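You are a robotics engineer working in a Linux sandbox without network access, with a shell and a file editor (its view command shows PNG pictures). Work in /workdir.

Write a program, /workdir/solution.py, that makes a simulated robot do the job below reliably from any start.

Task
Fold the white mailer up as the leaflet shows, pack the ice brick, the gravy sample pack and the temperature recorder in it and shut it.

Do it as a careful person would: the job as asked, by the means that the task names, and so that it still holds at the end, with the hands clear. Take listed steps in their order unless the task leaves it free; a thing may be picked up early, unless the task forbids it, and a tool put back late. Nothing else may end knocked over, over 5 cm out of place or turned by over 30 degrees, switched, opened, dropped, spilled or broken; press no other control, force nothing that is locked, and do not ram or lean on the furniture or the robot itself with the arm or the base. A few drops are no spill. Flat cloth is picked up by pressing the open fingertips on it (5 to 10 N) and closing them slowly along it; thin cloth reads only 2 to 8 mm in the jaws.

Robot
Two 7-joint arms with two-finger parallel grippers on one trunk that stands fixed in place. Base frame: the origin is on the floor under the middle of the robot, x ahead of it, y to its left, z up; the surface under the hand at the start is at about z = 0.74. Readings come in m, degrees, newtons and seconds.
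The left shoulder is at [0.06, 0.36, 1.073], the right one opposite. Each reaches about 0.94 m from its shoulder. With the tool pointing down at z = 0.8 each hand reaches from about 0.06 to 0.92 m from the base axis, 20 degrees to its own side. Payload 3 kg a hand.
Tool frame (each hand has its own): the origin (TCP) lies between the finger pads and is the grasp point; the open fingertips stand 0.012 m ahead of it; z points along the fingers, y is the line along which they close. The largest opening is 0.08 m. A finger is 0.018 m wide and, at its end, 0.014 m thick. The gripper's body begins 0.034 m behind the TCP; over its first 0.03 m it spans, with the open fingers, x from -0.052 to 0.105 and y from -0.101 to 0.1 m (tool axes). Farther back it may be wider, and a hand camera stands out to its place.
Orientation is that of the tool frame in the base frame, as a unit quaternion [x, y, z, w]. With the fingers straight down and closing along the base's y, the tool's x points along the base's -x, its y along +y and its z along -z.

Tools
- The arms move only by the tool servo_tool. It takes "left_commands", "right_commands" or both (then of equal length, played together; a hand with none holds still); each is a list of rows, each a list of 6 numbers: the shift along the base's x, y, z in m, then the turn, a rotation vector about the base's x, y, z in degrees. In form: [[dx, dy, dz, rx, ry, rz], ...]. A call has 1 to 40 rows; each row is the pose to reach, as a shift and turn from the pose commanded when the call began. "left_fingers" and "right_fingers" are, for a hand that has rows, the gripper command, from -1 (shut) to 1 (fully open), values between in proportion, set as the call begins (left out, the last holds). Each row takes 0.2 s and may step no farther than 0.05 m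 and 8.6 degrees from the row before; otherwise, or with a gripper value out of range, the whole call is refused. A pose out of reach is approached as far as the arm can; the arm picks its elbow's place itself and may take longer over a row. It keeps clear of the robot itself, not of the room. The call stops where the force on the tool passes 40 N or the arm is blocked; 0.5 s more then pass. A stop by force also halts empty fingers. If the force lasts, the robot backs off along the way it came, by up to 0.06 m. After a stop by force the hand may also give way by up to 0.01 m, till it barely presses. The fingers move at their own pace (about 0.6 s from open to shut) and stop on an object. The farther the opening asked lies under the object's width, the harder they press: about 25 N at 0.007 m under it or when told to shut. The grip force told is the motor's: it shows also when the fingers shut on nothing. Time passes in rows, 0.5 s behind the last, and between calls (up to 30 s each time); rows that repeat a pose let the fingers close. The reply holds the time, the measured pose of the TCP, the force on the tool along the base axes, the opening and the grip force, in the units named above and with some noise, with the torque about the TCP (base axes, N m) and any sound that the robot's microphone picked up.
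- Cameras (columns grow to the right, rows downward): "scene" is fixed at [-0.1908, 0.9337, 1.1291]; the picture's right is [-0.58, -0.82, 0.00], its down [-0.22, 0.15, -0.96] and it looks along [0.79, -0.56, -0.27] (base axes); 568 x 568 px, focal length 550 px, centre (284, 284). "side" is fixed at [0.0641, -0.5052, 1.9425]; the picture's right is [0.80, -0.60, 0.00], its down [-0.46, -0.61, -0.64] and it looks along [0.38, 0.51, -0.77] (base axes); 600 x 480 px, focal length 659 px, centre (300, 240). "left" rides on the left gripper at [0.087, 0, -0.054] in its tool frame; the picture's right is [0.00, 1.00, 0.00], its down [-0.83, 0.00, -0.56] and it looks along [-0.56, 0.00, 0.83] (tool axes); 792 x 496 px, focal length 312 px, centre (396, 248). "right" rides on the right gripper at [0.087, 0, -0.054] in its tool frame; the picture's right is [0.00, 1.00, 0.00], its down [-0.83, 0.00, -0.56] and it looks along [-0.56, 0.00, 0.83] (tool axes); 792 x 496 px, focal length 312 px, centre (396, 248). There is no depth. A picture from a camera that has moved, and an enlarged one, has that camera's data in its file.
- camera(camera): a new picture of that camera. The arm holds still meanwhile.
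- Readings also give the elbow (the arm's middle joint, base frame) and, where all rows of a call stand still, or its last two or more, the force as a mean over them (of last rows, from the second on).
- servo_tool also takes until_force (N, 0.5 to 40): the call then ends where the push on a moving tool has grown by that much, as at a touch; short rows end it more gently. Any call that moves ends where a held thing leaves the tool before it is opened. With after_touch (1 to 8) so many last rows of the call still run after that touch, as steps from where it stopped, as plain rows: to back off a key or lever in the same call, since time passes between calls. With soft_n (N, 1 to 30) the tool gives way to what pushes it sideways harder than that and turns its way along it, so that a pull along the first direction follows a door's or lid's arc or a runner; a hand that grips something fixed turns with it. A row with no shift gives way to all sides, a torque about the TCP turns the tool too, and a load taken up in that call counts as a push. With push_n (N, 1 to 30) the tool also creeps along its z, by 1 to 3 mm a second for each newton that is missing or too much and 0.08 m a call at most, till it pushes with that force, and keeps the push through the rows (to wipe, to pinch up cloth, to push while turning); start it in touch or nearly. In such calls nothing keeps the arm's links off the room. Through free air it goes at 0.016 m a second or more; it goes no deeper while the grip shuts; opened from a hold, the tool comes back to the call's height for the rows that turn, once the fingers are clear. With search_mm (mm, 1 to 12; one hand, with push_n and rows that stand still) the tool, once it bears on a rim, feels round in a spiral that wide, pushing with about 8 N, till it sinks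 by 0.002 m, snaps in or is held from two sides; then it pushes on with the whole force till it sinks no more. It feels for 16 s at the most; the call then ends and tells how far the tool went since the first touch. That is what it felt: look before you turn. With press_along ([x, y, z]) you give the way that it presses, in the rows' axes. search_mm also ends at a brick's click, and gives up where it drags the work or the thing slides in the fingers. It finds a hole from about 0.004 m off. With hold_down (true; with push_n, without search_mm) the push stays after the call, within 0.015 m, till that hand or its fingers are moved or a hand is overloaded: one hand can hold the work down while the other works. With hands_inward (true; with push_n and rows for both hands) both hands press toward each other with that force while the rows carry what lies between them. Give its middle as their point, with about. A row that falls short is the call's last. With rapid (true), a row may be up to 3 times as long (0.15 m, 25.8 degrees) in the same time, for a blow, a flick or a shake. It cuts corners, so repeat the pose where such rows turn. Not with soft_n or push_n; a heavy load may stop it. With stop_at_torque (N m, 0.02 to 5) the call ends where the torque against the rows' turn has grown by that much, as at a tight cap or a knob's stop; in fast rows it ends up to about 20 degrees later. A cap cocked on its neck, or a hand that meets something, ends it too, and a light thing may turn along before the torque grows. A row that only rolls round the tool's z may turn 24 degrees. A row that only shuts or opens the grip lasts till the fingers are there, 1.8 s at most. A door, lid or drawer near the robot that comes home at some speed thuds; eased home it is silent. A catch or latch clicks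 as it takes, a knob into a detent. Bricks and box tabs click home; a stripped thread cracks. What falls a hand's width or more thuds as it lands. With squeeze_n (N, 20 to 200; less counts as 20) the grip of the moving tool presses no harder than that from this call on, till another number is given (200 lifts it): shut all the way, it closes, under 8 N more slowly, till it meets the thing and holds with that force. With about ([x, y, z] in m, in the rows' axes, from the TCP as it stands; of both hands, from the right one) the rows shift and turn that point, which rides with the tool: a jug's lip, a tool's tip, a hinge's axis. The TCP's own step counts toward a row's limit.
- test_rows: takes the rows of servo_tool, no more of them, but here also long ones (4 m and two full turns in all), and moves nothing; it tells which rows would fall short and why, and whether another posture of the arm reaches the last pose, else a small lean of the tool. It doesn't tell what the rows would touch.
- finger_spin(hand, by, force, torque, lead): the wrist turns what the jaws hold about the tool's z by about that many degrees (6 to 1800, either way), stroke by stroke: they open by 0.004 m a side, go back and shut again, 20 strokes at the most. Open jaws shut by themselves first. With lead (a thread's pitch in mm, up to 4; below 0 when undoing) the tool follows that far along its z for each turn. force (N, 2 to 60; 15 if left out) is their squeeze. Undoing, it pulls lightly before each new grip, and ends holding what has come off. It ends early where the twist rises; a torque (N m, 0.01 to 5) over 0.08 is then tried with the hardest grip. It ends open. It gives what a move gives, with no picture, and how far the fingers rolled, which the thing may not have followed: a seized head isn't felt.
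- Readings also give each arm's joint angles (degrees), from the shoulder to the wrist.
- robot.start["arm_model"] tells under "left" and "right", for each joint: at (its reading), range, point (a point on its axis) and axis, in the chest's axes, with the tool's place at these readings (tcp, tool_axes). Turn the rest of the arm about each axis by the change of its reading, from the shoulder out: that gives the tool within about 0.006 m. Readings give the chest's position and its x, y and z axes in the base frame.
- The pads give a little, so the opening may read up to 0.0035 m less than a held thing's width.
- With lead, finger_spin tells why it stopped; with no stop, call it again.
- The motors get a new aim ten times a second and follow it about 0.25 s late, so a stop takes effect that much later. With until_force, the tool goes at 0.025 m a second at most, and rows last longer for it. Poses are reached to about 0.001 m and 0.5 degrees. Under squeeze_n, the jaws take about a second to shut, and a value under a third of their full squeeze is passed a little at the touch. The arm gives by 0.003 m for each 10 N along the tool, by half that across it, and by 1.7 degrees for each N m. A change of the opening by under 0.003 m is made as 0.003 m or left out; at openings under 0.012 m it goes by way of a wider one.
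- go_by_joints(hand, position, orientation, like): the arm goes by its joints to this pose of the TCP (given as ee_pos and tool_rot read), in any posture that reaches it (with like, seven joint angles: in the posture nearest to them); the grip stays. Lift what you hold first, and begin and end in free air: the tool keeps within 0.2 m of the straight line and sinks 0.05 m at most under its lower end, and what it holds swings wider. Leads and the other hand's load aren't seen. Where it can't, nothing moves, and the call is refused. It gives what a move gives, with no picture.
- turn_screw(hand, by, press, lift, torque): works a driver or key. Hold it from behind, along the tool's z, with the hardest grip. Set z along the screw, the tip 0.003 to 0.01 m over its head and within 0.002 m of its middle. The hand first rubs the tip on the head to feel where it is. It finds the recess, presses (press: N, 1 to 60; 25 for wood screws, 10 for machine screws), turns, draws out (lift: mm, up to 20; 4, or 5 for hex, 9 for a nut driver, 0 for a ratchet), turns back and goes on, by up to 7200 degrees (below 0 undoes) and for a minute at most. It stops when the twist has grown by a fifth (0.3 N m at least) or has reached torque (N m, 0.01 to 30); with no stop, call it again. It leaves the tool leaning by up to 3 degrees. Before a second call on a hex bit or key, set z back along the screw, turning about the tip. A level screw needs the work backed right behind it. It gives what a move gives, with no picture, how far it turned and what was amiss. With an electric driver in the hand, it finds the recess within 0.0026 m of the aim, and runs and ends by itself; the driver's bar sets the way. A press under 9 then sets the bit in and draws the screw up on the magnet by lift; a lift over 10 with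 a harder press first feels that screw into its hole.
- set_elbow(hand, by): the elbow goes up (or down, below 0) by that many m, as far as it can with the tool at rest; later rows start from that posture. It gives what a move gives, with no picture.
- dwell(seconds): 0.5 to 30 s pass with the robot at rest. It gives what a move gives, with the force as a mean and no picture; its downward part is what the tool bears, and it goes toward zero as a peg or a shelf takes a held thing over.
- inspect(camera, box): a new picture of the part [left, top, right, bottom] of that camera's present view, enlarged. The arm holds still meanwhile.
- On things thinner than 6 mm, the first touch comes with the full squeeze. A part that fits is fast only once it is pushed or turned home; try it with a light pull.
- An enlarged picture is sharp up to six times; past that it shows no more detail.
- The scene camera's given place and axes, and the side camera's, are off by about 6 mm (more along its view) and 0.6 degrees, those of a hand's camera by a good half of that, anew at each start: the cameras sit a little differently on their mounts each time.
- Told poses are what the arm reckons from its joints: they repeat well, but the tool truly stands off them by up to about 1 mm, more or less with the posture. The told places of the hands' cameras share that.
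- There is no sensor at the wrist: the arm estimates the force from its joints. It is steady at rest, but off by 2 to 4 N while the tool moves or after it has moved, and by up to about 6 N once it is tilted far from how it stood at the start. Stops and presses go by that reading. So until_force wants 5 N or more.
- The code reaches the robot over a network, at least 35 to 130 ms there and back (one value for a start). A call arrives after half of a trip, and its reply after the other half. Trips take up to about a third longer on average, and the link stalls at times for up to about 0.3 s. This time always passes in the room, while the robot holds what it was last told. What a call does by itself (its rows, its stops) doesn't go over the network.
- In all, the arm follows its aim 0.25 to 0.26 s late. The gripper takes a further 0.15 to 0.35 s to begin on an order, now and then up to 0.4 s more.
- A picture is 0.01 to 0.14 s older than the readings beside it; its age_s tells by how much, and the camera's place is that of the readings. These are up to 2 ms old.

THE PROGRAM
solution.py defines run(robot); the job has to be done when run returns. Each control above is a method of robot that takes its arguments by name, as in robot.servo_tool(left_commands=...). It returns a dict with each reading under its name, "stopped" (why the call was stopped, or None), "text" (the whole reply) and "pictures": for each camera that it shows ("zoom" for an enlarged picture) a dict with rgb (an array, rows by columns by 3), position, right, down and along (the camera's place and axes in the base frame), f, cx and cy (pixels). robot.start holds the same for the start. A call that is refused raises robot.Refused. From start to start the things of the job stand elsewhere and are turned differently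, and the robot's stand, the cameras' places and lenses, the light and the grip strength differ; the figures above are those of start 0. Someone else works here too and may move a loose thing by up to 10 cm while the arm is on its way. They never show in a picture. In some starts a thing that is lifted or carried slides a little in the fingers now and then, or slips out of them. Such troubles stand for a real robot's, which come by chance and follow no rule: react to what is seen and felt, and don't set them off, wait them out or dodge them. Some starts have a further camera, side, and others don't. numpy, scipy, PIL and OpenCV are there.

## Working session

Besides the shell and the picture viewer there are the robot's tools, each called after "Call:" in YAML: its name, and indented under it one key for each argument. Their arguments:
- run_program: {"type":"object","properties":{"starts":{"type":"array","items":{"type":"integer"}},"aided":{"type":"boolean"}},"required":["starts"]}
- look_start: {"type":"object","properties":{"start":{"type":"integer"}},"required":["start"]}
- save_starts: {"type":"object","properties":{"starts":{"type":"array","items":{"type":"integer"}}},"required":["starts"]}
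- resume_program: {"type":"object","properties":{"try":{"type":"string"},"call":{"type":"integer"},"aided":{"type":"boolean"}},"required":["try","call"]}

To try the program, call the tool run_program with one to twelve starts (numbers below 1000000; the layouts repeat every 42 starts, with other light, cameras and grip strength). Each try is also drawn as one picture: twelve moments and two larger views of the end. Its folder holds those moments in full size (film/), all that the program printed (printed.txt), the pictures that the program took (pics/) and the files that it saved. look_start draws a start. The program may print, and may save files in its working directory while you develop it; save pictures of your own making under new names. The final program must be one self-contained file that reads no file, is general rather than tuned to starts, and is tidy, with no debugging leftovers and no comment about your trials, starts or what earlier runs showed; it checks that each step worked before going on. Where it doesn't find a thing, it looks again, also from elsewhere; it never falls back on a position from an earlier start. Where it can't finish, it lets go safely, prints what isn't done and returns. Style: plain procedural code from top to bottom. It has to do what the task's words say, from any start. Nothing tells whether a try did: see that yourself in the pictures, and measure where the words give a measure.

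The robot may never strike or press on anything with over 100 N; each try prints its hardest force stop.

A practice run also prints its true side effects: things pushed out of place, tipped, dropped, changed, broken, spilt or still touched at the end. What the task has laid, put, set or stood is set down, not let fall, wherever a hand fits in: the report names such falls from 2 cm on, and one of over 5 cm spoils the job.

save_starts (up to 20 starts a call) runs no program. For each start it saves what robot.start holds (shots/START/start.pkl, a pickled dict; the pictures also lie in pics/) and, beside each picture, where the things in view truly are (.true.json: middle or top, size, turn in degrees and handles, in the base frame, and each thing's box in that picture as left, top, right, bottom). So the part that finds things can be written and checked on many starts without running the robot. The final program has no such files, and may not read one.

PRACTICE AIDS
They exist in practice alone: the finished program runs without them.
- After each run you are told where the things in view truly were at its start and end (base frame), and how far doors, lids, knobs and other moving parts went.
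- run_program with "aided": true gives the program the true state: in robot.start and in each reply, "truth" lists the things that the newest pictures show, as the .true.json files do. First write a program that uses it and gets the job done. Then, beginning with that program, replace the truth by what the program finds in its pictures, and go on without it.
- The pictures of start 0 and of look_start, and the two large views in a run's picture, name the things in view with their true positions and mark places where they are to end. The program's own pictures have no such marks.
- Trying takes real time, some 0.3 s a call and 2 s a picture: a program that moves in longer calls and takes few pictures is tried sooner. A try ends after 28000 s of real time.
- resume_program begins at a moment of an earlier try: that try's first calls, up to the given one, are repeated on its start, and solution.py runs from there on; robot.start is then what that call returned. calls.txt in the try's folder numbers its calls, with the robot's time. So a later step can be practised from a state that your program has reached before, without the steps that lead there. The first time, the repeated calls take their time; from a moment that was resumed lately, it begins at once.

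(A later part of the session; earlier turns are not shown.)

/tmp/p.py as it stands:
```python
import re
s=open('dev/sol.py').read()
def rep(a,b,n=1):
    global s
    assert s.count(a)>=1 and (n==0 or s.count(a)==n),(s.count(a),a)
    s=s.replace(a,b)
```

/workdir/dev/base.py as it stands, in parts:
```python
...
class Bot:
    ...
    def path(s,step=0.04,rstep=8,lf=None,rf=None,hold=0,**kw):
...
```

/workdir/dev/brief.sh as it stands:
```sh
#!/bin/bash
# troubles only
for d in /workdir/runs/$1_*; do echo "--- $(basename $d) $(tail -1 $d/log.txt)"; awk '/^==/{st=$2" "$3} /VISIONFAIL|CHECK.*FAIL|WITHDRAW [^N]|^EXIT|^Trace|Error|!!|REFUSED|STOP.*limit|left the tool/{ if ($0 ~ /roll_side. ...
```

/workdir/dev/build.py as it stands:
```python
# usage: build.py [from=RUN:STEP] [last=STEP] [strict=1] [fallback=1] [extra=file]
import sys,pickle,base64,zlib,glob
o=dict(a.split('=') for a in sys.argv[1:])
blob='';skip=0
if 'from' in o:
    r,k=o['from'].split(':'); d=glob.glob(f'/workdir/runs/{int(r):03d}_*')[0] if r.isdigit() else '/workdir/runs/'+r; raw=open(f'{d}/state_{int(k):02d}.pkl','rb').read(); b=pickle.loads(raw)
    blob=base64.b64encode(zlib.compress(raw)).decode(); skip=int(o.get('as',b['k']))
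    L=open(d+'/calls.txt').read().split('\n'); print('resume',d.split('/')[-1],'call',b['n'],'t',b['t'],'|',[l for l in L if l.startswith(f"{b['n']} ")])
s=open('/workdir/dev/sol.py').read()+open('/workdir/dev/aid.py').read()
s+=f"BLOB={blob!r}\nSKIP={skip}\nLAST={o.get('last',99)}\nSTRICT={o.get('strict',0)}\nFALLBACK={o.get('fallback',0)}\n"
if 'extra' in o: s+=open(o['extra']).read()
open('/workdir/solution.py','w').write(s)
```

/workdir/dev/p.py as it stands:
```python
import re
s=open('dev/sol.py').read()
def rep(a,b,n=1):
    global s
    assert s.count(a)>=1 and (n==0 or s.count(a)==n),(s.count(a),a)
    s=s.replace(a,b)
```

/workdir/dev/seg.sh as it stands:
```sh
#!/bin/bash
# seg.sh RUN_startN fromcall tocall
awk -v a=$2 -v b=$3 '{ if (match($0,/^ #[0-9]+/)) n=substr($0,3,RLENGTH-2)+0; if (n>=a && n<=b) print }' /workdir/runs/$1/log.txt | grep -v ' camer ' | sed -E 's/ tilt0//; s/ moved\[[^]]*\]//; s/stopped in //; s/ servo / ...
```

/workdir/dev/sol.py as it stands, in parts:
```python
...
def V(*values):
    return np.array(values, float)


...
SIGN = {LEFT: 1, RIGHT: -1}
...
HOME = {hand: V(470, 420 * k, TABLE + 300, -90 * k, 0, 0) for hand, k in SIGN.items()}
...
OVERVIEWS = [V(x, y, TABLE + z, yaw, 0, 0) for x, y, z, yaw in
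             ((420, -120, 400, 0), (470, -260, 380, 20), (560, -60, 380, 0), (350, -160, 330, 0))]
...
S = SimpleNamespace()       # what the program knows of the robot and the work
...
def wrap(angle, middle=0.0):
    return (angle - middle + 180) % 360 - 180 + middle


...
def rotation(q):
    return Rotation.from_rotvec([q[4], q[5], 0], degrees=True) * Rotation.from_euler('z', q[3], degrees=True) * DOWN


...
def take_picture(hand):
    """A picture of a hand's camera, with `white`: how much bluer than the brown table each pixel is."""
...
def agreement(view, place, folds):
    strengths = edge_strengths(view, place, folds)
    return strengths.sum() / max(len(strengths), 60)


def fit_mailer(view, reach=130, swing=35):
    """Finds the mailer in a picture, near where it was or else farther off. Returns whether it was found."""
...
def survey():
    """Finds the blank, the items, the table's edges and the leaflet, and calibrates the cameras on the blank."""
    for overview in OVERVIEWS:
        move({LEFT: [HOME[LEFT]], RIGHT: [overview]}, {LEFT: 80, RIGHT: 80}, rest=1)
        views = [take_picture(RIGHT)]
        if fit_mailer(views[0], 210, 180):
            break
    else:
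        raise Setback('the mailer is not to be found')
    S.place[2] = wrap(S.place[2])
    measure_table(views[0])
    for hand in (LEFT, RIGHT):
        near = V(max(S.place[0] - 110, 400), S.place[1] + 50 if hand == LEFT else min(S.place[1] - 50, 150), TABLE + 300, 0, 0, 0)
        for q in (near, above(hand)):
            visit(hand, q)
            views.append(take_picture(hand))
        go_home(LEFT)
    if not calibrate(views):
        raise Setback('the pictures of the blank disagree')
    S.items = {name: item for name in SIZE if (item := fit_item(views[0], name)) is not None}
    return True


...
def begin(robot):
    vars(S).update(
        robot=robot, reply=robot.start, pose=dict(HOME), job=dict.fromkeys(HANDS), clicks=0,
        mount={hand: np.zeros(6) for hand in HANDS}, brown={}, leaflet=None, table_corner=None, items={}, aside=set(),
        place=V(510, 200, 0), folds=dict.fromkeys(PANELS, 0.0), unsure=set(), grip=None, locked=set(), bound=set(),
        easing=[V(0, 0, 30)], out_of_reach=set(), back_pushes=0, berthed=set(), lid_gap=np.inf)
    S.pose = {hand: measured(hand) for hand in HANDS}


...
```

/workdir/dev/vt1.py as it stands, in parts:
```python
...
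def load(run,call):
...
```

View /tmp/v79.png

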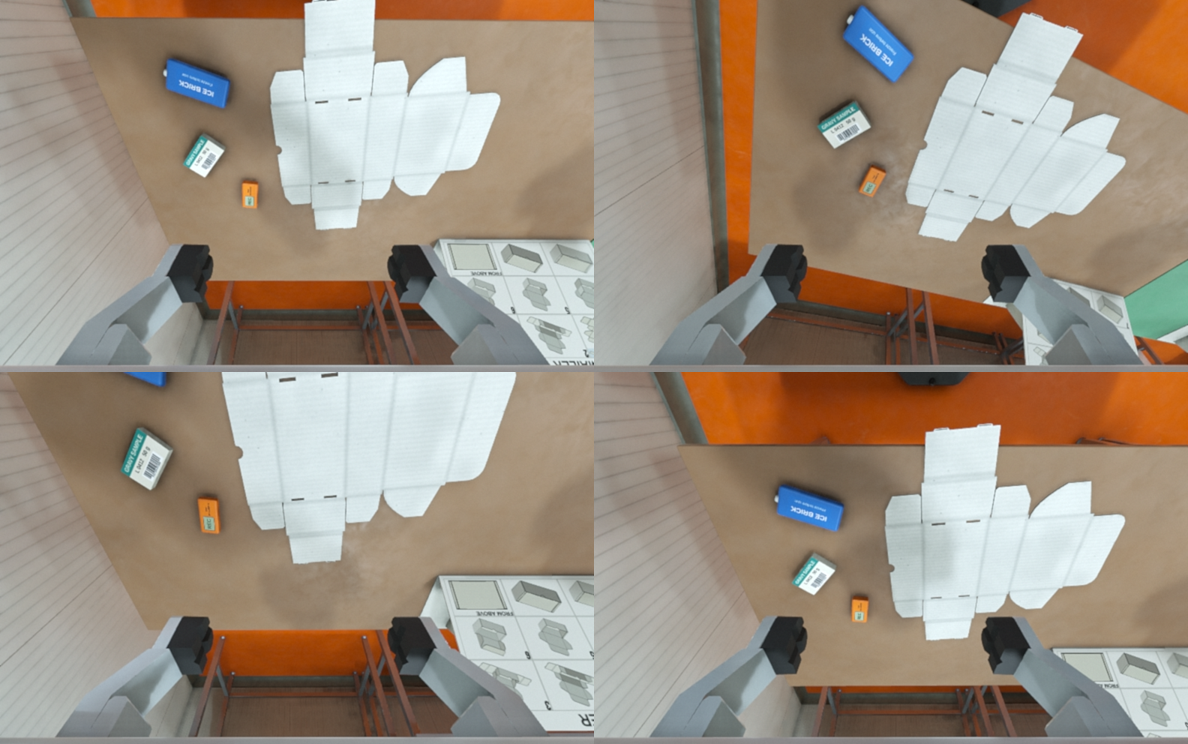

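```bash
cd /workdir && cat runs/097_start79/pics/002_right.json | head -c 600; echo; cat > /tmp/sv.py <<'EOF'
import sys,glob,json,time; sys.path.insert(0,'/workdir/dev')
import numpy as np, sol
from sol import S,V
from PIL import Image
from types import SimpleNamespace as NS
from multiprocessing import Pool
from scipy.spatial.transform import Rotation as R
P={0:(456,249,0),1:(435,200,-12),2:(548,176,-32),3:(541,143,64),4:(382,284,18),5:(470,168,11),6:(548,261,-40),7:(543,179,-98),8:(508,188,28),9:(588,178,-47),10:(626,175,38),11:(537,253,-6),12:(608,291,71),13:(509,205,-1),14:(574,244,109),15:(535,204,-12),16:(473,165,-23),17:(561,145,-10),18:(480,222,16),19:(529,244,-23),20:(518,237,-35),21:(606,255,69),22:(444,190,-33),23:(544,305,-13),24:(543,300,-30),25:(515,158,0),26:(361,145,1),27:(433,249,-17),28:(494,209,-36),29:(568,82,-19),30:(514,239,-7),31:(508,97,-8),32:(421,66,4),33:(451,331,35),34:(421,292,-34),35:(555,256,-31),36:(583,207,16),37:(542,-35,95),38:(555,127,-34),39:(516,233,-18),40:(672,83,119),41:(390,385,-28)}
def job(a):
    d,centre,reach=a; n=int(d.split('start')[1])
    j=json.load(open(d+'/pics/002_right.json')); j['rgb']=np.array(Image.open(d+'/pics/002_right.png').convert('RGB'))
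    rep={}
    for h,q in (('left',sol.HOME['left']),('right',sol.OVERVIEWS[0])):
        rep.update({h+'_ee_pos':q[:3]/1000,h+'_tool_rot':sol.rotation(q).as_quat(),h+'_finger_gap':.08,h+'_elbow':[0,.36*sol.SIGN[h],1.39]})
    sol.begin(NS(start=rep,camera=lambda camera:{'pictures':{'right':j}}))
    S.place=V(*centre,0); t=time.time(); v=sol.take_picture('right'); ok=sol.fit_mailer(v,reach,180)
    e=S.place-P[n%42]; e[2]=sol.wrap(e[2])
    return d[-12:],ok,np.abs(e).max().round(1),round(sol.agreement(v,S.place,S.folds),2),round(time.time()-t,1)
if __name__=='__main__':
    p=Pool(2)
    print('old',p.map(job,[('/workdir/runs/097_start79',(510,200),210)]))
    D={}
    for d in sorted(glob.glob('/workdir/runs/08[3-9]_*')+glob.glob('/workdir/runs/09*_*')):
        if glob.glob(d+'/pics/002_right.png'): D[d.split('start')[1]]=d
    o=p.map(job,[(d,(520,160),310) for d in D.values()])
    print(len(o),'max time',max(x[4] for x in o),'min agree',min(x[3] for x in o))
    print([x for x in o if not x[1] or x[2]>12 or 'start79' in x[0]])
EOF
OMP_NUM_THREADS=1 python3 /tmp/sv.py
```

```text
{"position": [0.3315, -0.1207, 1.1936], "right": [-0.0013, 1.0, -0.0001], "down": [0.8269, 0.0012, 0.5622], "along": [0.5622, 0.0007, -0.8269], "f": 311.7, "cx": 396.0, "cy": 248.0, "age_s": 0.075}
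old [('/097_start79', np.False_, np.float64(235.0), np.float32(0.05), 6.0)]
67 max time 9.7 min agree 0.78
[('/085_start53', np.True_, np.float64(13.2), np.float32(0.91), 7.0), ('/097_start79', np.True_, np.float64(5.8), np.float32(0.99), 6.4)]
```

```bash
cd /workdir && cat > /tmp/e3.py <<'EOF'
exec(open('/workdir/dev/p.py').read())
rep('fit_mailer(views[0], 210, 180)','fit_mailer(views[0], 310, 180)')
rep('place=V(510, 200, 0)','place=V(520, 160, 0)')
open('/workdir/dev/sol.py','w').write(s)
EOF
python3 /tmp/e3.py && cp dev/sol.py dev/sol_098.py && python3 dev/build.py
```

```text
(no output)
```

Call:
run_program:
  starts: [79,74,108,83,77,96]

```text
start 79: the program ran to its end; ended at 124 s after 63 calls; force stops 0; side effects: none; picture: runs/098_start79/film.png
truly, at the start (base frame, m): white mailer middle [0.542, -0.035, 0.741], turned 5.0 degrees; ice brick middle [0.421, -0.3, 0.748], turned -110.0 degrees; white mailer inside top [0.542, -0.031, 0.743], turned 5.0 degrees; gravy sample pack middle [0.565, -0.318, 0.748], turned 141.0 degrees; temperature recorder middle [0.668, -0.231, 0.748], turned 173.0 degrees; white mailer back wall middle [0.534, 0.058, 0.741], turned to -0.0 degrees (shut 90.0, open 0.0); white mailer right back ear middle [0.655, 0.067, 0.741], turned to 0.0 degrees (shut 90.0, open 0.0); white mailer right outer wall middle [0.675, -0.024, 0.741], turned to -0.0 degrees (shut 90.0, open 0.0); white mailer lid middle [0.526, 0.149, 0.741], turned to -0.0 degrees (shut 90.0, open 0.0); white mailer left back ear middle [0.413, 0.046, 0.741], turned to 0.0 degrees (shut 90.0, open 0.0); white mailer right lid wing middle [0.638, 0.16, 0.741], turned to 0.0 degrees (shut 90.0, open 0.0); white mailer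 front wall middle [0.55, -0.128, 0.741], turned to 0.0 degrees (shut 90.0, open 0.0); white mailer right wall top middle [0.712, -0.02, 0.741], turned to 0.0 degrees (shut 90.0, open 0.0); white mailer left outer wall middle [0.41, -0.047, 0.741], turned to -0.0 degrees (shut 90.0, open 0.0); white mailer right front ear middle [0.671, -0.116, 0.741], turned to -0.0 degrees (shut 90.0, open 0.0); white mailer left lid wing middle [0.413, 0.14, 0.741], turned to 0.0 degrees (shut 90.0, open 0.0)
truly, at the end (base frame, m): white mailer middle [0.542, -0.035, 0.741], turned 5.0 degrees; ice brick middle [0.421, -0.3, 0.748], turned -110.0 degrees; white mailer inside top [0.542, -0.031, 0.743], turned 5.0 degrees; gravy sample pack middle [0.565, -0.318, 0.748], turned 141.0 degrees; temperature recorder middle [0.668, -0.231, 0.748], turned 173.0 degrees; white mailer tuck flap middle [0.518, 0.237, 0.741], turned to -0.0 degrees (shut 90.0, open 0.0); white mailer lid middle [0.526, 0.149, 0.741], turned to -0.0 degrees (shut 90.0, open 0.0); white mailer left front ear middle [0.43, -0.138, 0.741], turned to -0.0 degrees (shut 90.0, open 0.0); white mailer left lid wing middle [0.413, 0.14, 0.741], turned to 0.0 degrees (shut 90.0, open 0.0); white mailer front wall middle [0.55, -0.128, 0.741], turned to 0.0 degrees (shut 90.0, open 0.0); white mailer right lid wing middle [0.638, 0.16, 0.741], turned to 0.0 degrees (shut 90.0, open 0.0)
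truly, parts that move: white mailer back wall turns from 90 (shut) to 0 (open) degrees: -0 at the start, -0 to -0 on the way, -0 at the end; white mailer right back ear turns from 90 (shut) to 0 (open) degrees: 0 at the start, 0 to 0 on the way, 0 at the end; white mailer right outer wall turns from 90 (shut) to 0 (open) degrees: -0 at the start, -0 to -0 on the way, -0 at the end; white mailer lid turns from 90 (shut) to 0 (open) degrees: -0 at the start, -0 to -0 on the way, -0 at the end; white mailer left back ear turns from 90 (shut) to 0 (open) degrees: 0 at the start, 0 to 0 on the way, 0 at the end; white mailer right lid wing turns from 90 (shut) to 0 (open) degrees: 0 at the start, 0 to 0 on the way, 0 at the end; white mailer front wall turns from 90 (shut) to 0 (open) degrees: 0 at the start, 0 to 0 on the way, 0 at the end; white mailer right wall top turns from 90 (shut) to 0 (open) degrees: 0 at the start, 0 to 0 on the way, 0 at the end
Setback: the left hand cannot get there
Setback: the left hand cannot get there
Setback: the left hand cannot get there
Setback: the left hand cannot get there
Setback: the left hand cannot get there
Stopped: five attempts failed. Not done: finding the things, making room, the front wall, the back crease, the back wall, the right ears, the left ears, the left outer wall, the right outer wall, the right inner wall, the left inner wall, standing the tray for packing, packing the ice brick, packing the gravy sample pack, packing the temperature recorder, settling the contents, the tuck flap, the right wing, the left wing, shutting the lid.

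start 74: the program ran to its end; ended at 1201 s after 462 calls; force stops 0; side effects: none; picture: runs/098_start74/film.png
truly, at the start (base frame, m): white mailer middle [0.421, 0.066, 0.741], turned -86.0 degrees; ice brick middle [0.334, -0.261, 0.748], turned -159.0 degrees; white mailer inside top [0.425, 0.067, 0.743], turned -86.0 degrees; gravy sample pack middle [0.54, -0.317, 0.748], turned -41.0 degrees; temperature recorder middle [0.573, -0.131, 0.748], turned 43.0 degrees; white mailer left back ear middle [0.505, 0.194, 0.741], turned to 0.0 degrees (shut 90.0, open 0.0); white mailer back wall middle [0.514, 0.073, 0.741], turned to -0.0 degrees (shut 90.0, open 0.0); white mailer left lid wing middle [0.599, 0.191, 0.741], turned to 0.0 degrees (shut 90.0, open 0.0); white mailer lid middle [0.606, 0.079, 0.741], turned to -0.0 degrees (shut 90.0, open 0.0); white mailer left outer wall middle [0.412, 0.199, 0.741], turned to -0.0 degrees (shut 90.0, open 0.0); white mailer left wall top middle [0.41, 0.237, 0.741], turned to 0.0 degrees (shut 90.0, open 0.0); white mailer tuck flap middle [0.694, 0.084, 0.741], turned to -0.0 degrees (shut 90.0, open 0.0); white mailer left inner wall middle [0.407, 0.274, 0.741], turned to 0.0 degrees (shut 90.0, open 0.0); white mailer right back ear middle [0.521, -0.049, 0.741], turned to 0.0 degrees (shut 90.0, open 0.0); white mailer right lid wing middle [0.613, -0.034, 0.741], turned to 0.0 degrees (shut 90.0, open 0.0); white mailer left front ear middle [0.321, 0.182, 0.741], turned to -0.0 degrees (shut 90.0, open 0.0)
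truly, at the end (base frame, m): white mailer middle [0.469, 0.082, 0.741], turned -90.0 degrees; ice brick middle [0.471, 0.111, 0.751], turned -180.0 degrees; white mailer inside top [0.473, 0.082, 0.743], turned -90.0 degrees; gravy sample pack middle [0.471, 0.054, 0.751], turned 0.0 degrees; temperature recorder middle [0.472, 0.083, 0.768], turned 1.0 degrees; white mailer left wall top middle [0.468, 0.178, 0.811], turned to 88.8 degrees (shut 90.0, open 0.0); white mailer left outer wall middle [0.468, 0.181, 0.776], turned to 89.6 degrees (shut 90.0, open 0.0); white mailer left lid wing middle [0.469, 0.168, 0.783], turned to 93.7 degrees (shut 90.0, open 0.0); white mailer left inner wall middle [0.468, 0.174, 0.777], turned to 90.6 degrees (shut 90.0, open 0.0); white mailer left back ear middle [0.5, 0.178, 0.774], turned to 89.5 degrees (shut 90.0, open 0.0); white mailer left front ear middle [0.435, 0.177, 0.775], turned to 89.5 degrees (shut 90.0, open 0.0); leaflet middle [0.796, 0.467, 0.873], turned -83.0 degrees; white mailer lid middle [0.469, 0.082, 0.808], turned to 91.3 degrees (shut 90.0, open 0.0); white mailer back wall middle [0.527, 0.083, 0.776], turned to 91.0 degrees (shut 90.0, open 0.0); white mailer front wall middle [0.409, 0.082, 0.776], turned to 89.3 degrees (shut 90.0, open 0.0); white mailer tuck flap middle [0.412, 0.082, 0.775], turned to 88.4 degrees (shut 90.0, open 0.0)
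truly, parts that move: white mailer left back ear turns from 90 (shut) to 0 (open) degrees: 0 at the start, -53.6 to 138.5 on the way, 89.5 at the end; white mailer back wall turns from 90 (shut) to 0 (open) degrees: -0 at the start, -0 to 154.7 on the way, 91 at the end; white mailer left lid wing turns from 90 (shut) to 0 (open) degrees: 0 at the start, 0 to 158.2 on the way, 93.7 at the end; white mailer lid turns from 90 (shut) to 0 (open) degrees: -0 at the start, -0.7 to 91.3 on the way, 91.3 at the end; white mailer left outer wall turns from 90 (shut) to 0 (open) degrees: -0 at the start, -0.8 to 90.4 on the way, 89.6 at the end; white mailer left wall top turns from 90 (shut) to 0 (open) degrees: 0 at the start, -0.3 to 99.7 on the way, 88.8 at the end; white mailer tuck flap turns from 90 (shut) to 0 (open) degrees: -0 at the start, -0.1 to 112.2 on the way, 88.4 at the end; white mailer left inner wall turns from 90 (shut) to 0 (open) degrees: 0 at the start, 0 to 107 on the way, 90.6 at the end
The mailer is folded, packed and shut.

start 108: the program ran to its end; ended at 1247 s after 494 calls; force stops 0; side effects: none; picture: runs/098_start108/film.png
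truly, at the start (base frame, m): white mailer middle [0.543, 0.3, 0.741], turned -120.0 degrees; ice brick middle [0.456, -0.079, 0.748], turned -102.0 degrees; white mailer inside top [0.547, 0.298, 0.743], turned -120.0 degrees; gravy sample pack middle [0.592, -0.045, 0.748], turned 60.0 degrees; temperature recorder middle [0.735, -0.112, 0.748], turned -5.0 degrees; white mailer left front ear middle [0.525, 0.451, 0.741], turned to -0.0 degrees (shut 90.0, open 0.0); white mailer left outer wall middle [0.61, 0.415, 0.741], turned to -0.0 degrees (shut 90.0, open 0.0); white mailer left wall top middle [0.63, 0.448, 0.741], turned to 0.0 degrees (shut 90.0, open 0.0); white mailer front wall middle [0.463, 0.347, 0.741], turned to 0.0 degrees (shut 90.0, open 0.0); white mailer left inner wall middle [0.648, 0.48, 0.741], turned to 0.0 degrees (shut 90.0, open 0.0); white mailer left back ear middle [0.684, 0.358, 0.741], turned to 0.0 degrees (shut 90.0, open 0.0); white mailer back wall middle [0.624, 0.253, 0.741], turned to -0.0 degrees (shut 90.0, open 0.0); white mailer right front ear middle [0.402, 0.242, 0.741], turned to -0.0 degrees (shut 90.0, open 0.0); white mailer right outer wall middle [0.476, 0.185, 0.741], turned to -0.0 degrees (shut 90.0, open 0.0); white mailer left lid wing middle [0.76, 0.304, 0.741], turned to 0.0 degrees (shut 90.0, open 0.0); white mailer lid middle [0.703, 0.206, 0.741], turned to -0.0 degrees (shut 90.0, open 0.0)
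truly, at the end (base frame, m): white mailer middle [0.554, 0.081, 0.741], turned -90.0 degrees; ice brick middle [0.556, 0.11, 0.751], turned 179.0 degrees; white mailer inside top [0.558, 0.081, 0.743], turned -90.0 degrees; gravy sample pack middle [0.557, 0.056, 0.751], turned -1.0 degrees; temperature recorder middle [0.558, 0.082, 0.768], turned -2.0 degrees; white mailer left wall top middle [0.554, 0.176, 0.811], turned to 88.7 degrees (shut 90.0, open 0.0); white mailer left front ear middle [0.521, 0.176, 0.775], turned to 89.5 degrees (shut 90.0, open 0.0); white mailer left outer wall middle [0.554, 0.179, 0.776], turned to 89.6 degrees (shut 90.0, open 0.0); white mailer left lid wing middle [0.555, 0.167, 0.782], turned to 92.7 degrees (shut 90.0, open 0.0); white mailer left inner wall middle [0.554, 0.172, 0.777], turned to 90.7 degrees (shut 90.0, open 0.0); white mailer left back ear middle [0.586, 0.176, 0.774], turned to 89.5 degrees (shut 90.0, open 0.0); white mailer lid middle [0.554, 0.081, 0.808], turned to 91.4 degrees (shut 90.0, open 0.0); white mailer front wall middle [0.494, 0.081, 0.776], turned to 89.4 degrees (shut 90.0, open 0.0); white mailer tuck flap middle [0.497, 0.081, 0.775], turned to 88.3 degrees (shut 90.0, open 0.0)
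truly, parts that move: white mailer left front ear turns from 90 (shut) to 0 (open) degrees: -0 at the start, -0 to 146.5 on the way, 89.5 at the end; white mailer left outer wall turns from 90 (shut) to 0 (open) degrees: -0 at the start, -0.7 to 90.4 on the way, 89.6 at the end; white mailer left wall top turns from 90 (shut) to 0 (open) degrees: 0 at the start, -0.5 to 99.7 on the way, 88.7 at the end; white mailer front wall turns from 90 (shut) to 0 (open) degrees: 0 at the start, 0 to 108.7 on the way, 89.4 at the end; white mailer left inner wall turns from 90 (shut) to 0 (open) degrees: 0 at the start, 0 to 106.9 on the way, 90.7 at the end; white mailer left back ear turns from 90 (shut) to 0 (open) degrees: 0 at the start, -55.8 to 137.3 on the way, 89.5 at the end; white mailer back wall turns from 90 (shut) to 0 (open) degrees: -0 at the start, -0 to 155.3 on the way, 90.9 at the end; white mailer right front ear turns from 90 (shut) to 0 (open) degrees: -0 at the start, -0 to 145.3 on the way, 89.5 at the end
The mailer is folded, packed and shut.

start 83: the program ran to its end; ended at 1375 s after 544 calls; force stops 0; side effects: none; picture: runs/098_start83/film.png
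truly, at the start (base frame, m): white mailer middle [0.39, 0.385, 0.741], turned -118.0 degrees; ice brick middle [0.313, 0.036, 0.748], turned -93.0 degrees; white mailer inside top [0.393, 0.383, 0.743], turned -118.0 degrees; gravy sample pack middle [0.531, -0.164, 0.748], turned 160.0 degrees; temperature recorder middle [0.512, 0.088, 0.748], turned 41.0 degrees; white mailer left outer wall middle [0.451, 0.503, 0.741], turned to -0.0 degrees (shut 90.0, open 0.0); white mailer front wall middle [0.307, 0.428, 0.741], turned to 0.0 degrees (shut 90.0, open 0.0); white mailer left front ear middle [0.364, 0.535, 0.741], turned to -0.0 degrees (shut 90.0, open 0.0); white mailer back wall middle [0.473, 0.341, 0.741], turned to -0.0 degrees (shut 90.0, open 0.0); white mailer left wall top middle [0.469, 0.536, 0.741], turned to 0.0 degrees (shut 90.0, open 0.0); white mailer left back ear middle [0.528, 0.45, 0.741], turned to 0.0 degrees (shut 90.0, open 0.0); white mailer left inner wall middle [0.486, 0.569, 0.741], turned to 0.0 degrees (shut 90.0, open 0.0); white mailer right lid wing middle [0.502, 0.199, 0.741], turned to 0.0 degrees (shut 90.0, open 0.0); white mailer right outer wall middle [0.328, 0.267, 0.741], turned to -0.0 degrees (shut 90.0, open 0.0); white mailer right front ear middle [0.252, 0.32, 0.741], turned to -0.0 degrees (shut 90.0, open 0.0); white mailer tuck flap middle [0.632, 0.258, 0.741], turned to -0.0 degrees (shut 90.0, open 0.0)
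truly, at the end (base frame, m): white mailer middle [0.452, 0.08, 0.741], turned -90.0 degrees; ice brick middle [0.454, 0.108, 0.751], turned -180.0 degrees; white mailer inside top [0.456, 0.08, 0.743], turned -90.0 degrees; gravy sample pack middle [0.456, 0.051, 0.751], turned -179.0 degrees; temperature recorder middle [0.455, 0.08, 0.768], turned 1.0 degrees; white mailer left wall top middle [0.451, 0.176, 0.811], turned to 88.9 degrees (shut 90.0, open 0.0); white mailer left outer wall middle [0.451, 0.179, 0.776], turned to 89.6 degrees (shut 90.0, open 0.0); white mailer left back ear middle [0.483, 0.176, 0.774], turned to 89.5 degrees (shut 90.0, open 0.0); white mailer left lid wing middle [0.453, 0.166, 0.783], turned to 93.0 degrees (shut 90.0, open 0.0); white mailer left inner wall middle [0.451, 0.172, 0.777], turned to 90.5 degrees (shut 90.0, open 0.0); white mailer left front ear middle [0.418, 0.175, 0.775], turned to 89.5 degrees (shut 90.0, open 0.0); white mailer lid middle [0.453, 0.08, 0.808], turned to 91.3 degrees (shut 90.0, open 0.0); white mailer back wall middle [0.511, 0.081, 0.776], turned to 91.0 degrees (shut 90.0, open 0.0); white mailer front wall middle [0.393, 0.08, 0.776], turned to 89.4 degrees (shut 90.0, open 0.0); white mailer tuck flap middle [0.396, 0.08, 0.775], turned to 88.3 degrees (shut 90.0, open 0.0); leaflet middle [0.793, 0.636, 0.873], turned -90.0 degrees
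truly, parts that move: white mailer left outer wall turns from 90 (shut) to 0 (open) degrees: -0 at the start, -0.8 to 90.4 on the way, 89.6 at the end; white mailer front wall turns from 90 (shut) to 0 (open) degrees: 0 at the start, 0 to 108.1 on the way, 89.4 at the end; white mailer left front ear turns from 90 (shut) to 0 (open) degrees: -0 at the start, -0 to 145.9 on the way, 89.5 at the end; white mailer back wall turns from 90 (shut) to 0 (open) degrees: -0 at the start, -0 to 153.9 on the way, 91 at the end; white mailer left wall top turns from 90 (shut) to 0 (open) degrees: 0 at the start, -0.4 to 99.6 on the way, 88.9 at the end; white mailer left back ear turns from 90 (shut) to 0 (open) degrees: 0 at the start, -51.1 to 135.2 on the way, 89.5 at the end; white mailer left inner wall turns from 90 (shut) to 0 (open) degrees: 0 at the start, 0 to 106.8 on the way, 90.5 at the end; white mailer right lid wing turns from 90 (shut) to 0 (open) degrees: 0 at the start, -5.4 to 156.9 on the way, 93.2 at the end
Setback: the left hand cannot get there
The mailer is folded, packed and shut.

start 77: the program ran to its end; ended at 1260 s after 505 calls; force stops 1, the hardest at 40 N; side effects: none; picture: runs/098_start77/film.png
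truly, at the start (base frame, m): white mailer middle [0.555, 0.257, 0.741], turned -121.0 degrees; ice brick middle [0.413, -0.253, 0.748], turned -57.0 degrees; white mailer inside top [0.559, 0.255, 0.743], turned -121.0 degrees; gravy sample pack middle [0.442, -0.025, 0.748], turned -170.0 degrees; temperature recorder middle [0.552, -0.071, 0.748], turned 96.0 degrees; white mailer front wall middle [0.475, 0.304, 0.741], turned to 0.0 degrees (shut 90.0, open 0.0); white mailer right front ear middle [0.414, 0.199, 0.741], turned to -0.0 degrees (shut 90.0, open 0.0); white mailer left front ear middle [0.538, 0.408, 0.741], turned to -0.0 degrees (shut 90.0, open 0.0); white mailer right outer wall middle [0.487, 0.142, 0.741], turned to -0.0 degrees (shut 90.0, open 0.0); white mailer left outer wall middle [0.623, 0.371, 0.741], turned to -0.0 degrees (shut 90.0, open 0.0); white mailer right wall top middle [0.468, 0.11, 0.741], turned to 0.0 degrees (shut 90.0, open 0.0); white mailer back wall middle [0.636, 0.209, 0.741], turned to -0.0 degrees (shut 90.0, open 0.0); white mailer left wall top middle [0.642, 0.404, 0.741], turned to 0.0 degrees (shut 90.0, open 0.0); white mailer right inner wall middle [0.449, 0.078, 0.741], turned to 0.0 degrees (shut 90.0, open 0.0); white mailer right back ear middle [0.573, 0.105, 0.741], turned to 0.0 degrees (shut 90.0, open 0.0); white mailer left back ear middle [0.696, 0.314, 0.741], turned to 0.0 degrees (shut 90.0, open 0.0)
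truly, at the end (base frame, m): white mailer middle [0.486, 0.083, 0.741], turned -91.0 degrees; ice brick middle [0.489, 0.11, 0.751], turned 1.0 degrees; white mailer inside top [0.49, 0.083, 0.743], turned -91.0 degrees; gravy sample pack middle [0.491, 0.056, 0.751], turned 179.0 degrees; temperature recorder middle [0.49, 0.084, 0.768], turned -1.0 degrees; white mailer left wall top middle [0.488, 0.178, 0.811], turned to 87.2 degrees (shut 90.0, open 0.0); white mailer left outer wall middle [0.488, 0.181, 0.776], turned to 89.6 degrees (shut 90.0, open 0.0); white mailer left front ear middle [0.455, 0.179, 0.775], turned to 89.5 degrees (shut 90.0, open 0.0); white mailer left inner wall middle [0.488, 0.174, 0.777], turned to 92.2 degrees (shut 90.0, open 0.0); white mailer left lid wing middle [0.489, 0.168, 0.783], turned to 93.3 degrees (shut 90.0, open 0.0); white mailer left back ear middle [0.52, 0.177, 0.774], turned to 89.5 degrees (shut 90.0, open 0.0); white mailer lid middle [0.486, 0.083, 0.808], turned to 91.4 degrees (shut 90.0, open 0.0); leaflet middle [0.802, 0.58, 0.873], turned -83.0 degrees; white mailer front wall middle [0.426, 0.084, 0.776], turned to 89.4 degrees (shut 90.0, open 0.0); white mailer tuck flap middle [0.429, 0.084, 0.775], turned to 88.2 degrees (shut 90.0, open 0.0); white mailer back wall middle [0.544, 0.082, 0.776], turned to 90.9 degrees (shut 90.0, open 0.0)
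truly, parts that move: white mailer front wall turns from 90 (shut) to 0 (open) degrees: 0 at the start, 0 to 107.7 on the way, 89.4 at the end; white mailer right front ear turns from 90 (shut) to 0 (open) degrees: -0 at the start, -0 to 144.6 on the way, 89.5 at the end; white mailer left front ear turns from 90 (shut) to 0 (open) degrees: -0 at the start, -0 to 144.9 on the way, 89.5 at the end; white mailer right outer wall turns from 90 (shut) to 0 (open) degrees: -0 at the start, -3.4 to 90.4 on the way, 89.6 at the end; white mailer left outer wall turns from 90 (shut) to 0 (open) degrees: -0 at the start, -0.5 to 90.4 on the way, 89.6 at the end; white mailer right wall top turns from 90 (shut) to 0 (open) degrees: 0 at the start, 0 to 99.5 on the way, 88.4 at the end; white mailer back wall turns from 90 (shut) to 0 (open) degrees: -0 at the start, -0 to 153.8 on the way, 90.9 at the end; white mailer left wall top turns from 90 (shut) to 0 (open) degrees: 0 at the start, -0.4 to 99.7 on the way, 87.2 at the end
Setback: stopped in row 16 (left hand): the force on the tool passed its limit at 40 N (the readings are from after the stop); the commanded pose is now the measured one
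The mailer is folded, packed and shut.

start 96: the program ran to its end; ended at 1209 s after 459 calls; force stops 0; side effects: none; picture: runs/098_start96/film.png
truly, at the start (base frame, m): white mailer middle [0.607, 0.291, 0.741], turned -19.0 degrees; ice brick middle [0.527, -0.122, 0.748], turned 42.0 degrees; white mailer inside top [0.609, 0.295, 0.743], turned -19.0 degrees; gravy sample pack middle [0.632, 0.064, 0.748], turned 117.0 degrees; temperature recorder middle [0.743, 0.052, 0.748], turned 27.0 degrees; white mailer left outer wall middle [0.481, 0.333, 0.741], turned to -0.0 degrees (shut 90.0, open 0.0); white mailer left wall top middle [0.445, 0.345, 0.741], turned to -0.0 degrees (shut 90.0, open 0.0); white mailer left inner wall middle [0.41, 0.357, 0.741], turned to -0.0 degrees (shut 90.0, open 0.0); white mailer left back ear middle [0.522, 0.417, 0.741], turned to 0.0 degrees (shut 90.0, open 0.0); white mailer left front ear middle [0.463, 0.242, 0.741], turned to -0.0 degrees (shut 90.0, open 0.0); white mailer back wall middle [0.637, 0.38, 0.741], turned to -0.0 degrees (shut 90.0, open 0.0); white mailer left lid wing middle [0.56, 0.503, 0.741], turned to 0.0 degrees (shut 90.0, open 0.0); white mailer front wall middle [0.578, 0.203, 0.741], turned to 0.0 degrees (shut 90.0, open 0.0); white mailer lid middle [0.666, 0.467, 0.741], turned to -0.0 degrees (shut 90.0, open 0.0); white mailer right back ear middle [0.752, 0.34, 0.741], turned to 0.0 degrees (shut 90.0, open 0.0); white mailer right outer wall middle [0.734, 0.249, 0.741], turned to -0.0 degrees (shut 90.0, open 0.0)
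truly, at the end (base frame, m): white mailer middle [0.556, 0.084, 0.741], turned -90.0 degrees; ice brick middle [0.558, 0.114, 0.751], turned 1.0 degrees; white mailer inside top [0.56, 0.084, 0.743], turned -90.0 degrees; gravy sample pack middle [0.559, 0.058, 0.751], turned -1.0 degrees; temperature recorder middle [0.559, 0.086, 0.768], turned -1.0 degrees; white mailer left wall top middle [0.557, 0.179, 0.811], turned to 88.7 degrees (shut 90.0, open 0.0); white mailer left front ear middle [0.524, 0.179, 0.775], turned to 89.5 degrees (shut 90.0, open 0.0); white mailer left outer wall middle [0.557, 0.182, 0.776], turned to 89.6 degrees (shut 90.0, open 0.0); white mailer left inner wall middle [0.557, 0.175, 0.777], turned to 90.7 degrees (shut 90.0, open 0.0); white mailer left lid wing middle [0.558, 0.169, 0.783], turned to 94.8 degrees (shut 90.0, open 0.0); white mailer left back ear middle [0.589, 0.179, 0.774], turned to 89.5 degrees (shut 90.0, open 0.0); white mailer lid middle [0.556, 0.084, 0.808], turned to 91.5 degrees (shut 90.0, open 0.0); white mailer front wall middle [0.496, 0.084, 0.776], turned to 89.4 degrees (shut 90.0, open 0.0); white mailer tuck flap middle [0.5, 0.084, 0.775], turned to 88.1 degrees (shut 90.0, open 0.0)
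truly, parts that move: white mailer left outer wall turns from 90 (shut) to 0 (open) degrees: -0 at the start, -0.7 to 90.4 on the way, 89.6 at the end; white mailer left wall top turns from 90 (shut) to 0 (open) degrees: -0 at the start, -0.4 to 99.7 on the way, 88.7 at the end; white mailer left inner wall turns from 90 (shut) to 0 (open) degrees: -0 at the start, -0 to 106.3 on the way, 90.7 at the end; white mailer left back ear turns from 90 (shut) to 0 (open) degrees: 0 at the start, -55.3 to 130.9 on the way, 89.5 at the end; white mailer left front ear turns from 90 (shut) to 0 (open) degrees: -0 at the start, -0 to 146.8 on the way, 89.5 at the end; white mailer back wall turns from 90 (shut) to 0 (open) degrees: -0 at the start, -0 to 155.2 on the way, 90.8 at the end; white mailer left lid wing turns from 90 (shut) to 0 (open) degrees: 0 at the start, 0 to 158.6 on the way, 94.8 at the end; white mailer front wall turns from 90 (shut) to 0 (open) degrees: 0 at the start, 0 to 107.1 on the way, 89.4 at the end
The mailer is folded, packed and shut.
```

```bash
cd /workdir && head -12 runs/098_start79/log.txt | cut -c1-260; N=5 W=250 dev/brief.sh 098 | grep -v '^\[0 '; cat runs/093_start37/calls.txt | head -14 | tr '\n' ';'
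```

```text
== 0 survey () after call 0 t=0.0
 #1 3s servo survey:797 l13 m[-50.4 260.2 299.9] F[0.2 -1.2 1.2] g79.9/0 j[12,-22,-20,146,-9,56,-92] r13 m[-100.3 -280.2 399.2] F[-0.1 -0.4 1. ] g79.9/0 j[12,-24,19,132,8,71,27]
 #2 3s camer take_picture:503<survey:798
V r ok a0.99/295 13s at[536.8 -35.6 94.8] moved[16.8 -195.6 94.8]
 #3 15s servo survey:808 l14 m[77.2 101.8 297.9] F[-0.8 12.2 -2.9] g79.9/0 j[18,-8,22,133,5,54,34] !! left hand out of reach, approached as far as the arm can: row 13 (row 13: the arm would meet the other arm; short by 0.016 m and 3.0 degrees)
 #4 16s servo survey:808 l2 m[76.9 102. 297.7] F[-1.6 12.8 -2.9] g79.9/0 j[18,-8,22,133,6,54,34] !! left hand out of reach, approached as far as the arm can: row 1 (row 1: the arm would meet the other arm; short by 0.019 m and 4.0 degrees)
WITHDRAW OutOfReach('the left hand cannot get there')
 #5 18s servo withdraw:436<withdraw:1738 l5 m[76.9 102. 297.8] F[-1.3 13. -2.6] g79.9/0 j[18,-8,22,133,6,54,34]
 #6 18s servo withdraw:439<withdraw:1738 l1 m[76.9 102. 297.8] F[-1.3 13. -2.9] g79.9/0 j[18,-8,22,133,6,54,34]
 #7 22s servo go_home:377<withdraw:440 l13 m[456.7 29.2 302. ] F[0. -0.2 -0.6] g79.9/0 j[12,-24,-19,147,-9,54,-91]
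 #8 23s go_by go_by_joints:348<mind_posture:371 l [-9, -21, 1, 146, 0, 55, -99] e[-0.2 0.2 -0.3] 
 #9 24s go_by go_by_joints:348<mind_posture:371 l [-23, -22, 14, 146, 6, 56, -104] e[-0.2 0.1 0.4] 
--- 098_start108 END 1246.7 494
--- 098_start74 END 1200.5 462
--- 098_start77 END 1259.8 505
[2 raise_front]  #91 172s servo lift_front:1204<raise_front:1159 r25 m[-164.4 -260.2 197.5] F[1.7 1. -0.4] g80.1/0 STOP row 16 (left hand): the force on the tool passed its limit at 40 N (the readings are from after the stop); the commanded pose is n
[2 raise_front] WITHDRAW Setback('row 16 (left hand): the force on the tool passed its limit at 40 N (the readings are from after the stop); the commanded pose is now the measured one')
[2 raise_front] CHECK front_is_up FAILED
--- 098_start79 END 123.9 63
--- 098_start83 END 1375.2 544
[2 raise_front]  #100 189s servo push_right:1125<raise_front:1156 l6 m[-73.4 108.5 63.3] F[0. 2.4 -0.3] g0.0/21 !! left hand out of reach, row 6 (row 6: joint 4 at its end (1 is at the shoulder); short by 0.009 m and 0.0 degrees)
[2 raise_front] WITHDRAW OutOfReach('the left hand cannot get there')
[2 raise_front]  #102 191s servo withdraw:439<withdraw:1738 l6 m[-73.3 108.5 65.2] F[-0.1 -0.3 -1.4] g0.0/21 !! left hand out of reach, row 1 (row 1: joint 4 at its end (1 is at the shoulder); short by 0.013 m and 0.0 degrees)
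[2 raise_front]  #103 192s servo go_home:377<withdraw:440 l17 m[-73.2 108.2 66. ] F[-1.1 0.4 0.6] g0.0/21 !! left hand out of reach, row 1 (row 1: joint 4 at its end (1 is at the shoulder); short by 0.038 m and 0.0 degrees)
[2 raise_front]  #104 194s servo go_home:377<withdraw:440 l11 m[-72. 108.7 67.6] F[-1.2 0.2 1. ] g0.0/21 !! left hand out of reach, row 1 (row 1: joint 4 at its end (1 is at the shoulder); short by 0.024 m and 7.0 degrees)
--- 098_start96 END 1208.8 459
1 3.3 s servo_tool;2 3.4 s camera;3 13.5 s servo_tool;4 13.7 s camera;5 23.3 s servo_tool;6 23.5 s camera;7 27.0 s servo_tool;8 27.1 s camera;9 29.8 s servo_tool;10 31.3 s go_by_joints;11 33.4 s servo_tool;12 33.5 s camera;13 37.0 s servo_tool;14 37.2 s camera;
```

```bash
cd /workdir && grep -H 'fold_back.*!!' runs/08[3-9]_*/log.txt runs/09*/log.txt | sed -E 's/runs\///; s/log.txt: //; s/approached as far as the arm can: //' | cut -c1-250 | head; echo; awk '/^== 4/{f=1} /^== 5/{f=0} f' runs/098_start74/log.txt | grep -v camer | sed -E 's/<[a-z_]+:[0-9]+//' | cut -c1-125 | tail -24
```

```text
084_start1/#146 321s servo look:671<fold_back:1222 r14 m[51.6 -179.9 300.3] F[-0.2 -0.5 0.2] g79.9/0 j[-13,-37,58,142,34,64,-8] !! right hand out of reach, row 12 (row 12: the arm would meet the other arm; short by 0.005 m and 1.0 degrees)
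084_start1/#147 322s servo look:671<fold_back:1222 r3 m[50.2 -179.2 300.5] F[-0.6 -1.1 0.3] g79.9/0 j[-13,-37,58,142,34,64,-8] !! right hand out of reach, row 1 (row 1: the arm would meet the other arm; short by 0.02 m and 3.0 degrees)

 #145 314s servo release_front:1014 l5 m[-78.4 70. 57.4] F[1.2 -0.6 0.4] g79.6/0 j[-20,26,35,148,-2,-1,-142]
 #146 316s servo release_front:1017 l6 m[-75.5 70. 50.1] F[-0.3 -1.2 0. ] g79.6/0 j[-18,27,33,147,-2,-2,-142]
 #147 317s servo release_front:1018 l5 m[-76. 70.1 159.9] F[1.5 -1.3 -1.2] g79.6/0 j[-55,9,74,150,16,15,-151]
 #148 322s servo press:397 l17 m[-0. 199.8 25.5] F[0.8 -1.7 2.1] g79.6/0 j[-19,54,39,98,-28,52,-124]
 #149 323s servo press:400 l5 m[0.2 200. 16.8] F[-2.1 -1.5 4.4] g79.6/0 j[-18,55,38,97,-28,52,-125]
 #150 326s servo press:405 l8 m[0. 200. 15.8] F[-6.2 1.6 23. ] g78.9/0 j[-19,55,38,98,-28,50,-125]
 #151 328s servo press:407 l8 m[-0.4 199.8 15.8] F[1.4 -1.8 18.3] g79.8/1 j[-19,55,38,98,-28,50,-125]
 #152 331s servo look:677 r14 m[9.5 -175.4 299.8] F[1.2 -0.7 2. ] g80.0/0 j[-14,-36,64,138,35,65,2]
 #153 333s go_by go_by_joints:348 r [5, -23, 48, 140, 20, 58, 14] e[0. -0.2 0.3] 
 #154 334s go_by go_by_joints:348 r [28, -18, 26, 141, 9, 55, 22] e[-0.5 -0.7 0.3] 
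V r ok a0.99/252 3s at[479. 71. -65.2] moved[6.6 -15.4 -0.4] front=60 back=46
 #156 341s servo fold_back:1281 r16 m[277.8 -130.3 250.7] F[1.6 1.6 3.9] g49.9/0 j[6,20,-16,125,62,111,27]
 #157 344s servo fold_back:1282 r13 m[204.1 39.8 101.8] F[2.3 -0.5 1.9] g49.9/0 j[12,54,-7,92,77,103,31]
 #158 351s servo fold_back:1283 r33 m[24.1 40.1 56.8] F[3.1 -2.2 4.1] g49.9/0 j[60,40,-20,108,46,38,72]
 #159 356s servo fold_back:1284 r19 m[16. 40.9 44.4] F[-4.5 -3.1 27.3] g49.9/0 j[59,41,-19,107,48,38,71]
 #160 371s dwell fold_back:1285 g79.6 g49.9
 #161 376s servo fold_back:1286 r17 m[114.1 39.9 142.2] F[3.1 1.4 2.9] g49.9/0 j[20,41,-5,104,78,88,35]
 #162 378s servo fold_back:1287 r11 m[183.6 -80.4 272.2] F[3.1 -0.5 1.2] g49.9/0 j[16,12,-11,128,68,95,36]
 #163 381s servo unpress:416 l9 m[-18.5 200.1 36.5] F[0.4 -2.5 -0.2] g79.6/0 j[-19,52,39,98,-27,53,-125]
 #164 385s servo go_home:377 l17 m[-320.3 137.9 300.2] F[0.4 -0.5 0. ] g79.6/0 j[-49,-27,39,145,20,58,-114]
 #165 386s go_by go_by_joints:348 l [-36, -23, 27, 145, 12, 57, -108] e[-0.1 0. 0.2] 
 #166 390s servo look:677 r17 m[10.5 -174.8 300.3] F[2.2 -1.1 0.7] g80.0/0 j[32,-18,20,142,7,56,22]
V r ok a0.98/284 7s at[477.8 73.9 -65.7] moved[-1.2 2.9 -0.6] back=93 lid=0 Lbe=-24 Rbe=-29
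CHECK back_is_up True
```

```bash
cd /workdir && W=150 dev/seg.sh 098_start77 84 92; W=150 dev/seg.sh 098_start77 104 114; python3 - <<'EOF'
def durs(p):
    L=[l.split() for l in open(p)]; t=[float(l[1]) for l in L]
    return [(int(l[0]),l[3][:5],round(b-a,1)) for l,a,b in zip(L[1:],t,t[1:])]
for r in ('097_start74','097_start108','098_start74'):
    d=durs(f'/workdir/runs/{r}/calls.txt')
    idx=[i for i,x in enumerate(d) if x[1]=='dwell' and 14.9<x[2]<15.9]
    for i in idx[:1]: print(r,d[i][0],' '.join(f'{x[1][0]}{x[2]}' for x in d[i-6:i+12]))
    print([d[i][0] for i in idx])
EOF
```

```text
 #84 156s go_home:377 r12 m[107.5 -553.8 299.9] F[-1.3 0. -0.2] g80.1/0 j[0,-21,-8,146,-4,55,-95]
 #85 157s go_by go_by_joints:348 r [-22, -22, 14, 146, 6, 56, -103] e[-0.3 -0.2 0.1] 
 #86 160s lift_front:1202 l10 m[97.7 0.5 160.6] F[-2.5 0.4 2.3] g0.0/34 j[11,59,23,54,-14,108,11]
 #87 163s press:397 l12 m[38.9 0.4 26.4] F[-1.6 -0.3 2.2] g79.8/0 j[6,57,22,79,-15,86,13]
 #88 165s press:400 l5 m[38.6 0.2 17.8] F[-1.7 -1. 6.2] g79.8/0 j[7,58,22,79,-15,85,13]
 #89 167s press:405 l8 m[38.5 0.2 17.4] F[1.6 -1.9 32. ] g79.8/0 j[6,58,22,80,-15,84,13]
 #90 169s press:407 l6 m[38.3 0.3 17.5] F[6.3 -3.6 27.9] g79.8/0 j[6,58,22,80,-15,84,13]
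 #91 172s lift_front:1204 r25 m[-164.4 -260.2 197.5] F[1.7 1. -0.4] g80.1/0 j[-17,-37,72,153,48,49,36] STOP row 16 (left hand): passed its limit at 40
WITHDRAW Setback('row 16 (left hand): passed its limit at 40 N
 #92 174s withdraw:436 r5 m[-164.8 -261.7 198.1] F[-0.3 1.5 -0.4] g80.1/0 j[-17,-37,72,153,48,49,36]
 #104 194s test_ can_reach:386 ok
 #105 194s test_ can_reach:386 ok
 #106 198s go_home:377 r12 m[106.7 -556.4 299.9] F[-0.2 0.4 -0.8] g80.1/0 j[1,-21,-9,146,-4,55,-95]
 #107 199s go_by go_by_joints:348 r [-22, -22, 13, 146, 6, 55, -103] e[0. 0. 0.1] 
 #108 202s lift_front:1202 l10 m[97.9 0. 159.7] F[-1.9 -1.3 2.6] g79.8/0 j[11,60,22,52,-14,109,10]
 #109 205s press:397 l12 m[38.4 0.2 26.5] F[-0.9 -0.9 2.6] g79.8/0 j[6,58,23,79,-15,86,12]
 #110 206s press:400 l5 m[38.9 0.5 17.8] F[-1.9 -1.6 3.4] g79.8/0 j[6,58,22,78,-16,86,12]
 #111 208s press:405 l8 m[38.6 0.6 17.3] F[3.1 -0.8 31. ] g79.8/0 j[6,58,22,79,-16,84,12]
 #112 210s press:407 l6 m[38.6 0.5 17.3] F[4.9 -2.9 29.5] g79.8/0 j[6,58,22,79,-16,84,12]
 #113 216s lift_front:1204 r25 m[-167.5 -0.3 50. ] F[-1. -0.4 0.4] g80.1/0 j[-77,-58,130,100,56,50,47]
V r ok a0.95/83 0s at[554.5 138. -19.7]
097_start74 208 g1.4 c0.1 s5.4 s3.0 s6.5 s5.0 d15.5 s4.4 s2.8 s2.4 s4.2 s4.7 c0.1 s8.9 g1.5 g1.3 s2.0 c0.1
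[208, 243, 272, 452, 473, 493]
097_start108 222 g1.4 c0.1 s7.2 s2.9 s6.6 s5.0 d15.5 s4.2 s2.7 s2.6 s4.0 g1.0 s3.9 c0.1 s6.8 g1.3 g1.4 s1.6
[222, 258, 290, 483, 504, 524]
098_start74 160 g1.5 c0.1 s6.6 s3.2 s7.2 s4.4 d15.7 s4.2 s2.8 s2.4 s4.0 g1.2 s4.0 c0.1 s9.8 g1.5 g1.3 s2.0
[160, 197, 226, 410, 431, 451]
```

```bash
cd /workdir && python3 - <<'EOF'
def durs(p):
    L=[l.split() for l in open(p)]; t=[float(l[1]) for l in L]
    return [(int(l[0]),l[3][:5],round(b-a,1)) for l,a,b in zip(L[1:],t,t[1:])]
for r,a,b in (('097_start74',140,175),('097_start108',160,190)):
    d=durs(f'/workdir/runs/{r}/calls.txt')
    print(r,' '.join(f'{x[0]}:{x[1][0]}{x[2]}' for x in d if a<=x[0]<=b))
EOF
cat > solution.py <<'EOF'
def run(robot):
    s = robot.start
    print([l[:300] for l in s['text'].split('\n') if 'reach' in l], s['right_joint angles'], s['left_joint angles'], s['right_ee_pos'])
EOF
```

```text
097_start74 140:g1.5 141:g1.3 142:s2.3 143:d5.6 144:s1.8 145:s3.2 146:s1.8 147:s1.6 148:s4.6 149:s1.6 150:s2.2 151:s2.0 152:s3.8 153:s0.7 154:c0.1 155:s6.4 156:s3.2 157:s7.8 158:s1.6 159:s0.8 160:s0.8 161:s0.8 162:g5.4 163:s2.4 164:s4.0 165:g1.4 166:g1.3 167:s3.9 168:g2.1 169:g1.4 170:c0.1 171:s6.1 172:g1.4 173:g1.3 174:s2.0 175:g1.3
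097_start108 160:s2.2 161:s2.2 162:s3.2 163:s0.8 164:c0.0 165:s6.3 166:s3.1 167:s7.5 168:s1.6 169:s0.7 170:s0.8 171:s0.7 172:g5.4 173:s2.4 174:s3.9 175:g1.3 176:g1.2 177:g1.1 178:s4.0 179:g1.3 180:g1.5 181:g1.2 182:c0.1 183:s6.7 184:g1.5 185:g1.2 186:s1.8 187:g1.0 188:c0.1 189:s4.6 190:s1.5
```

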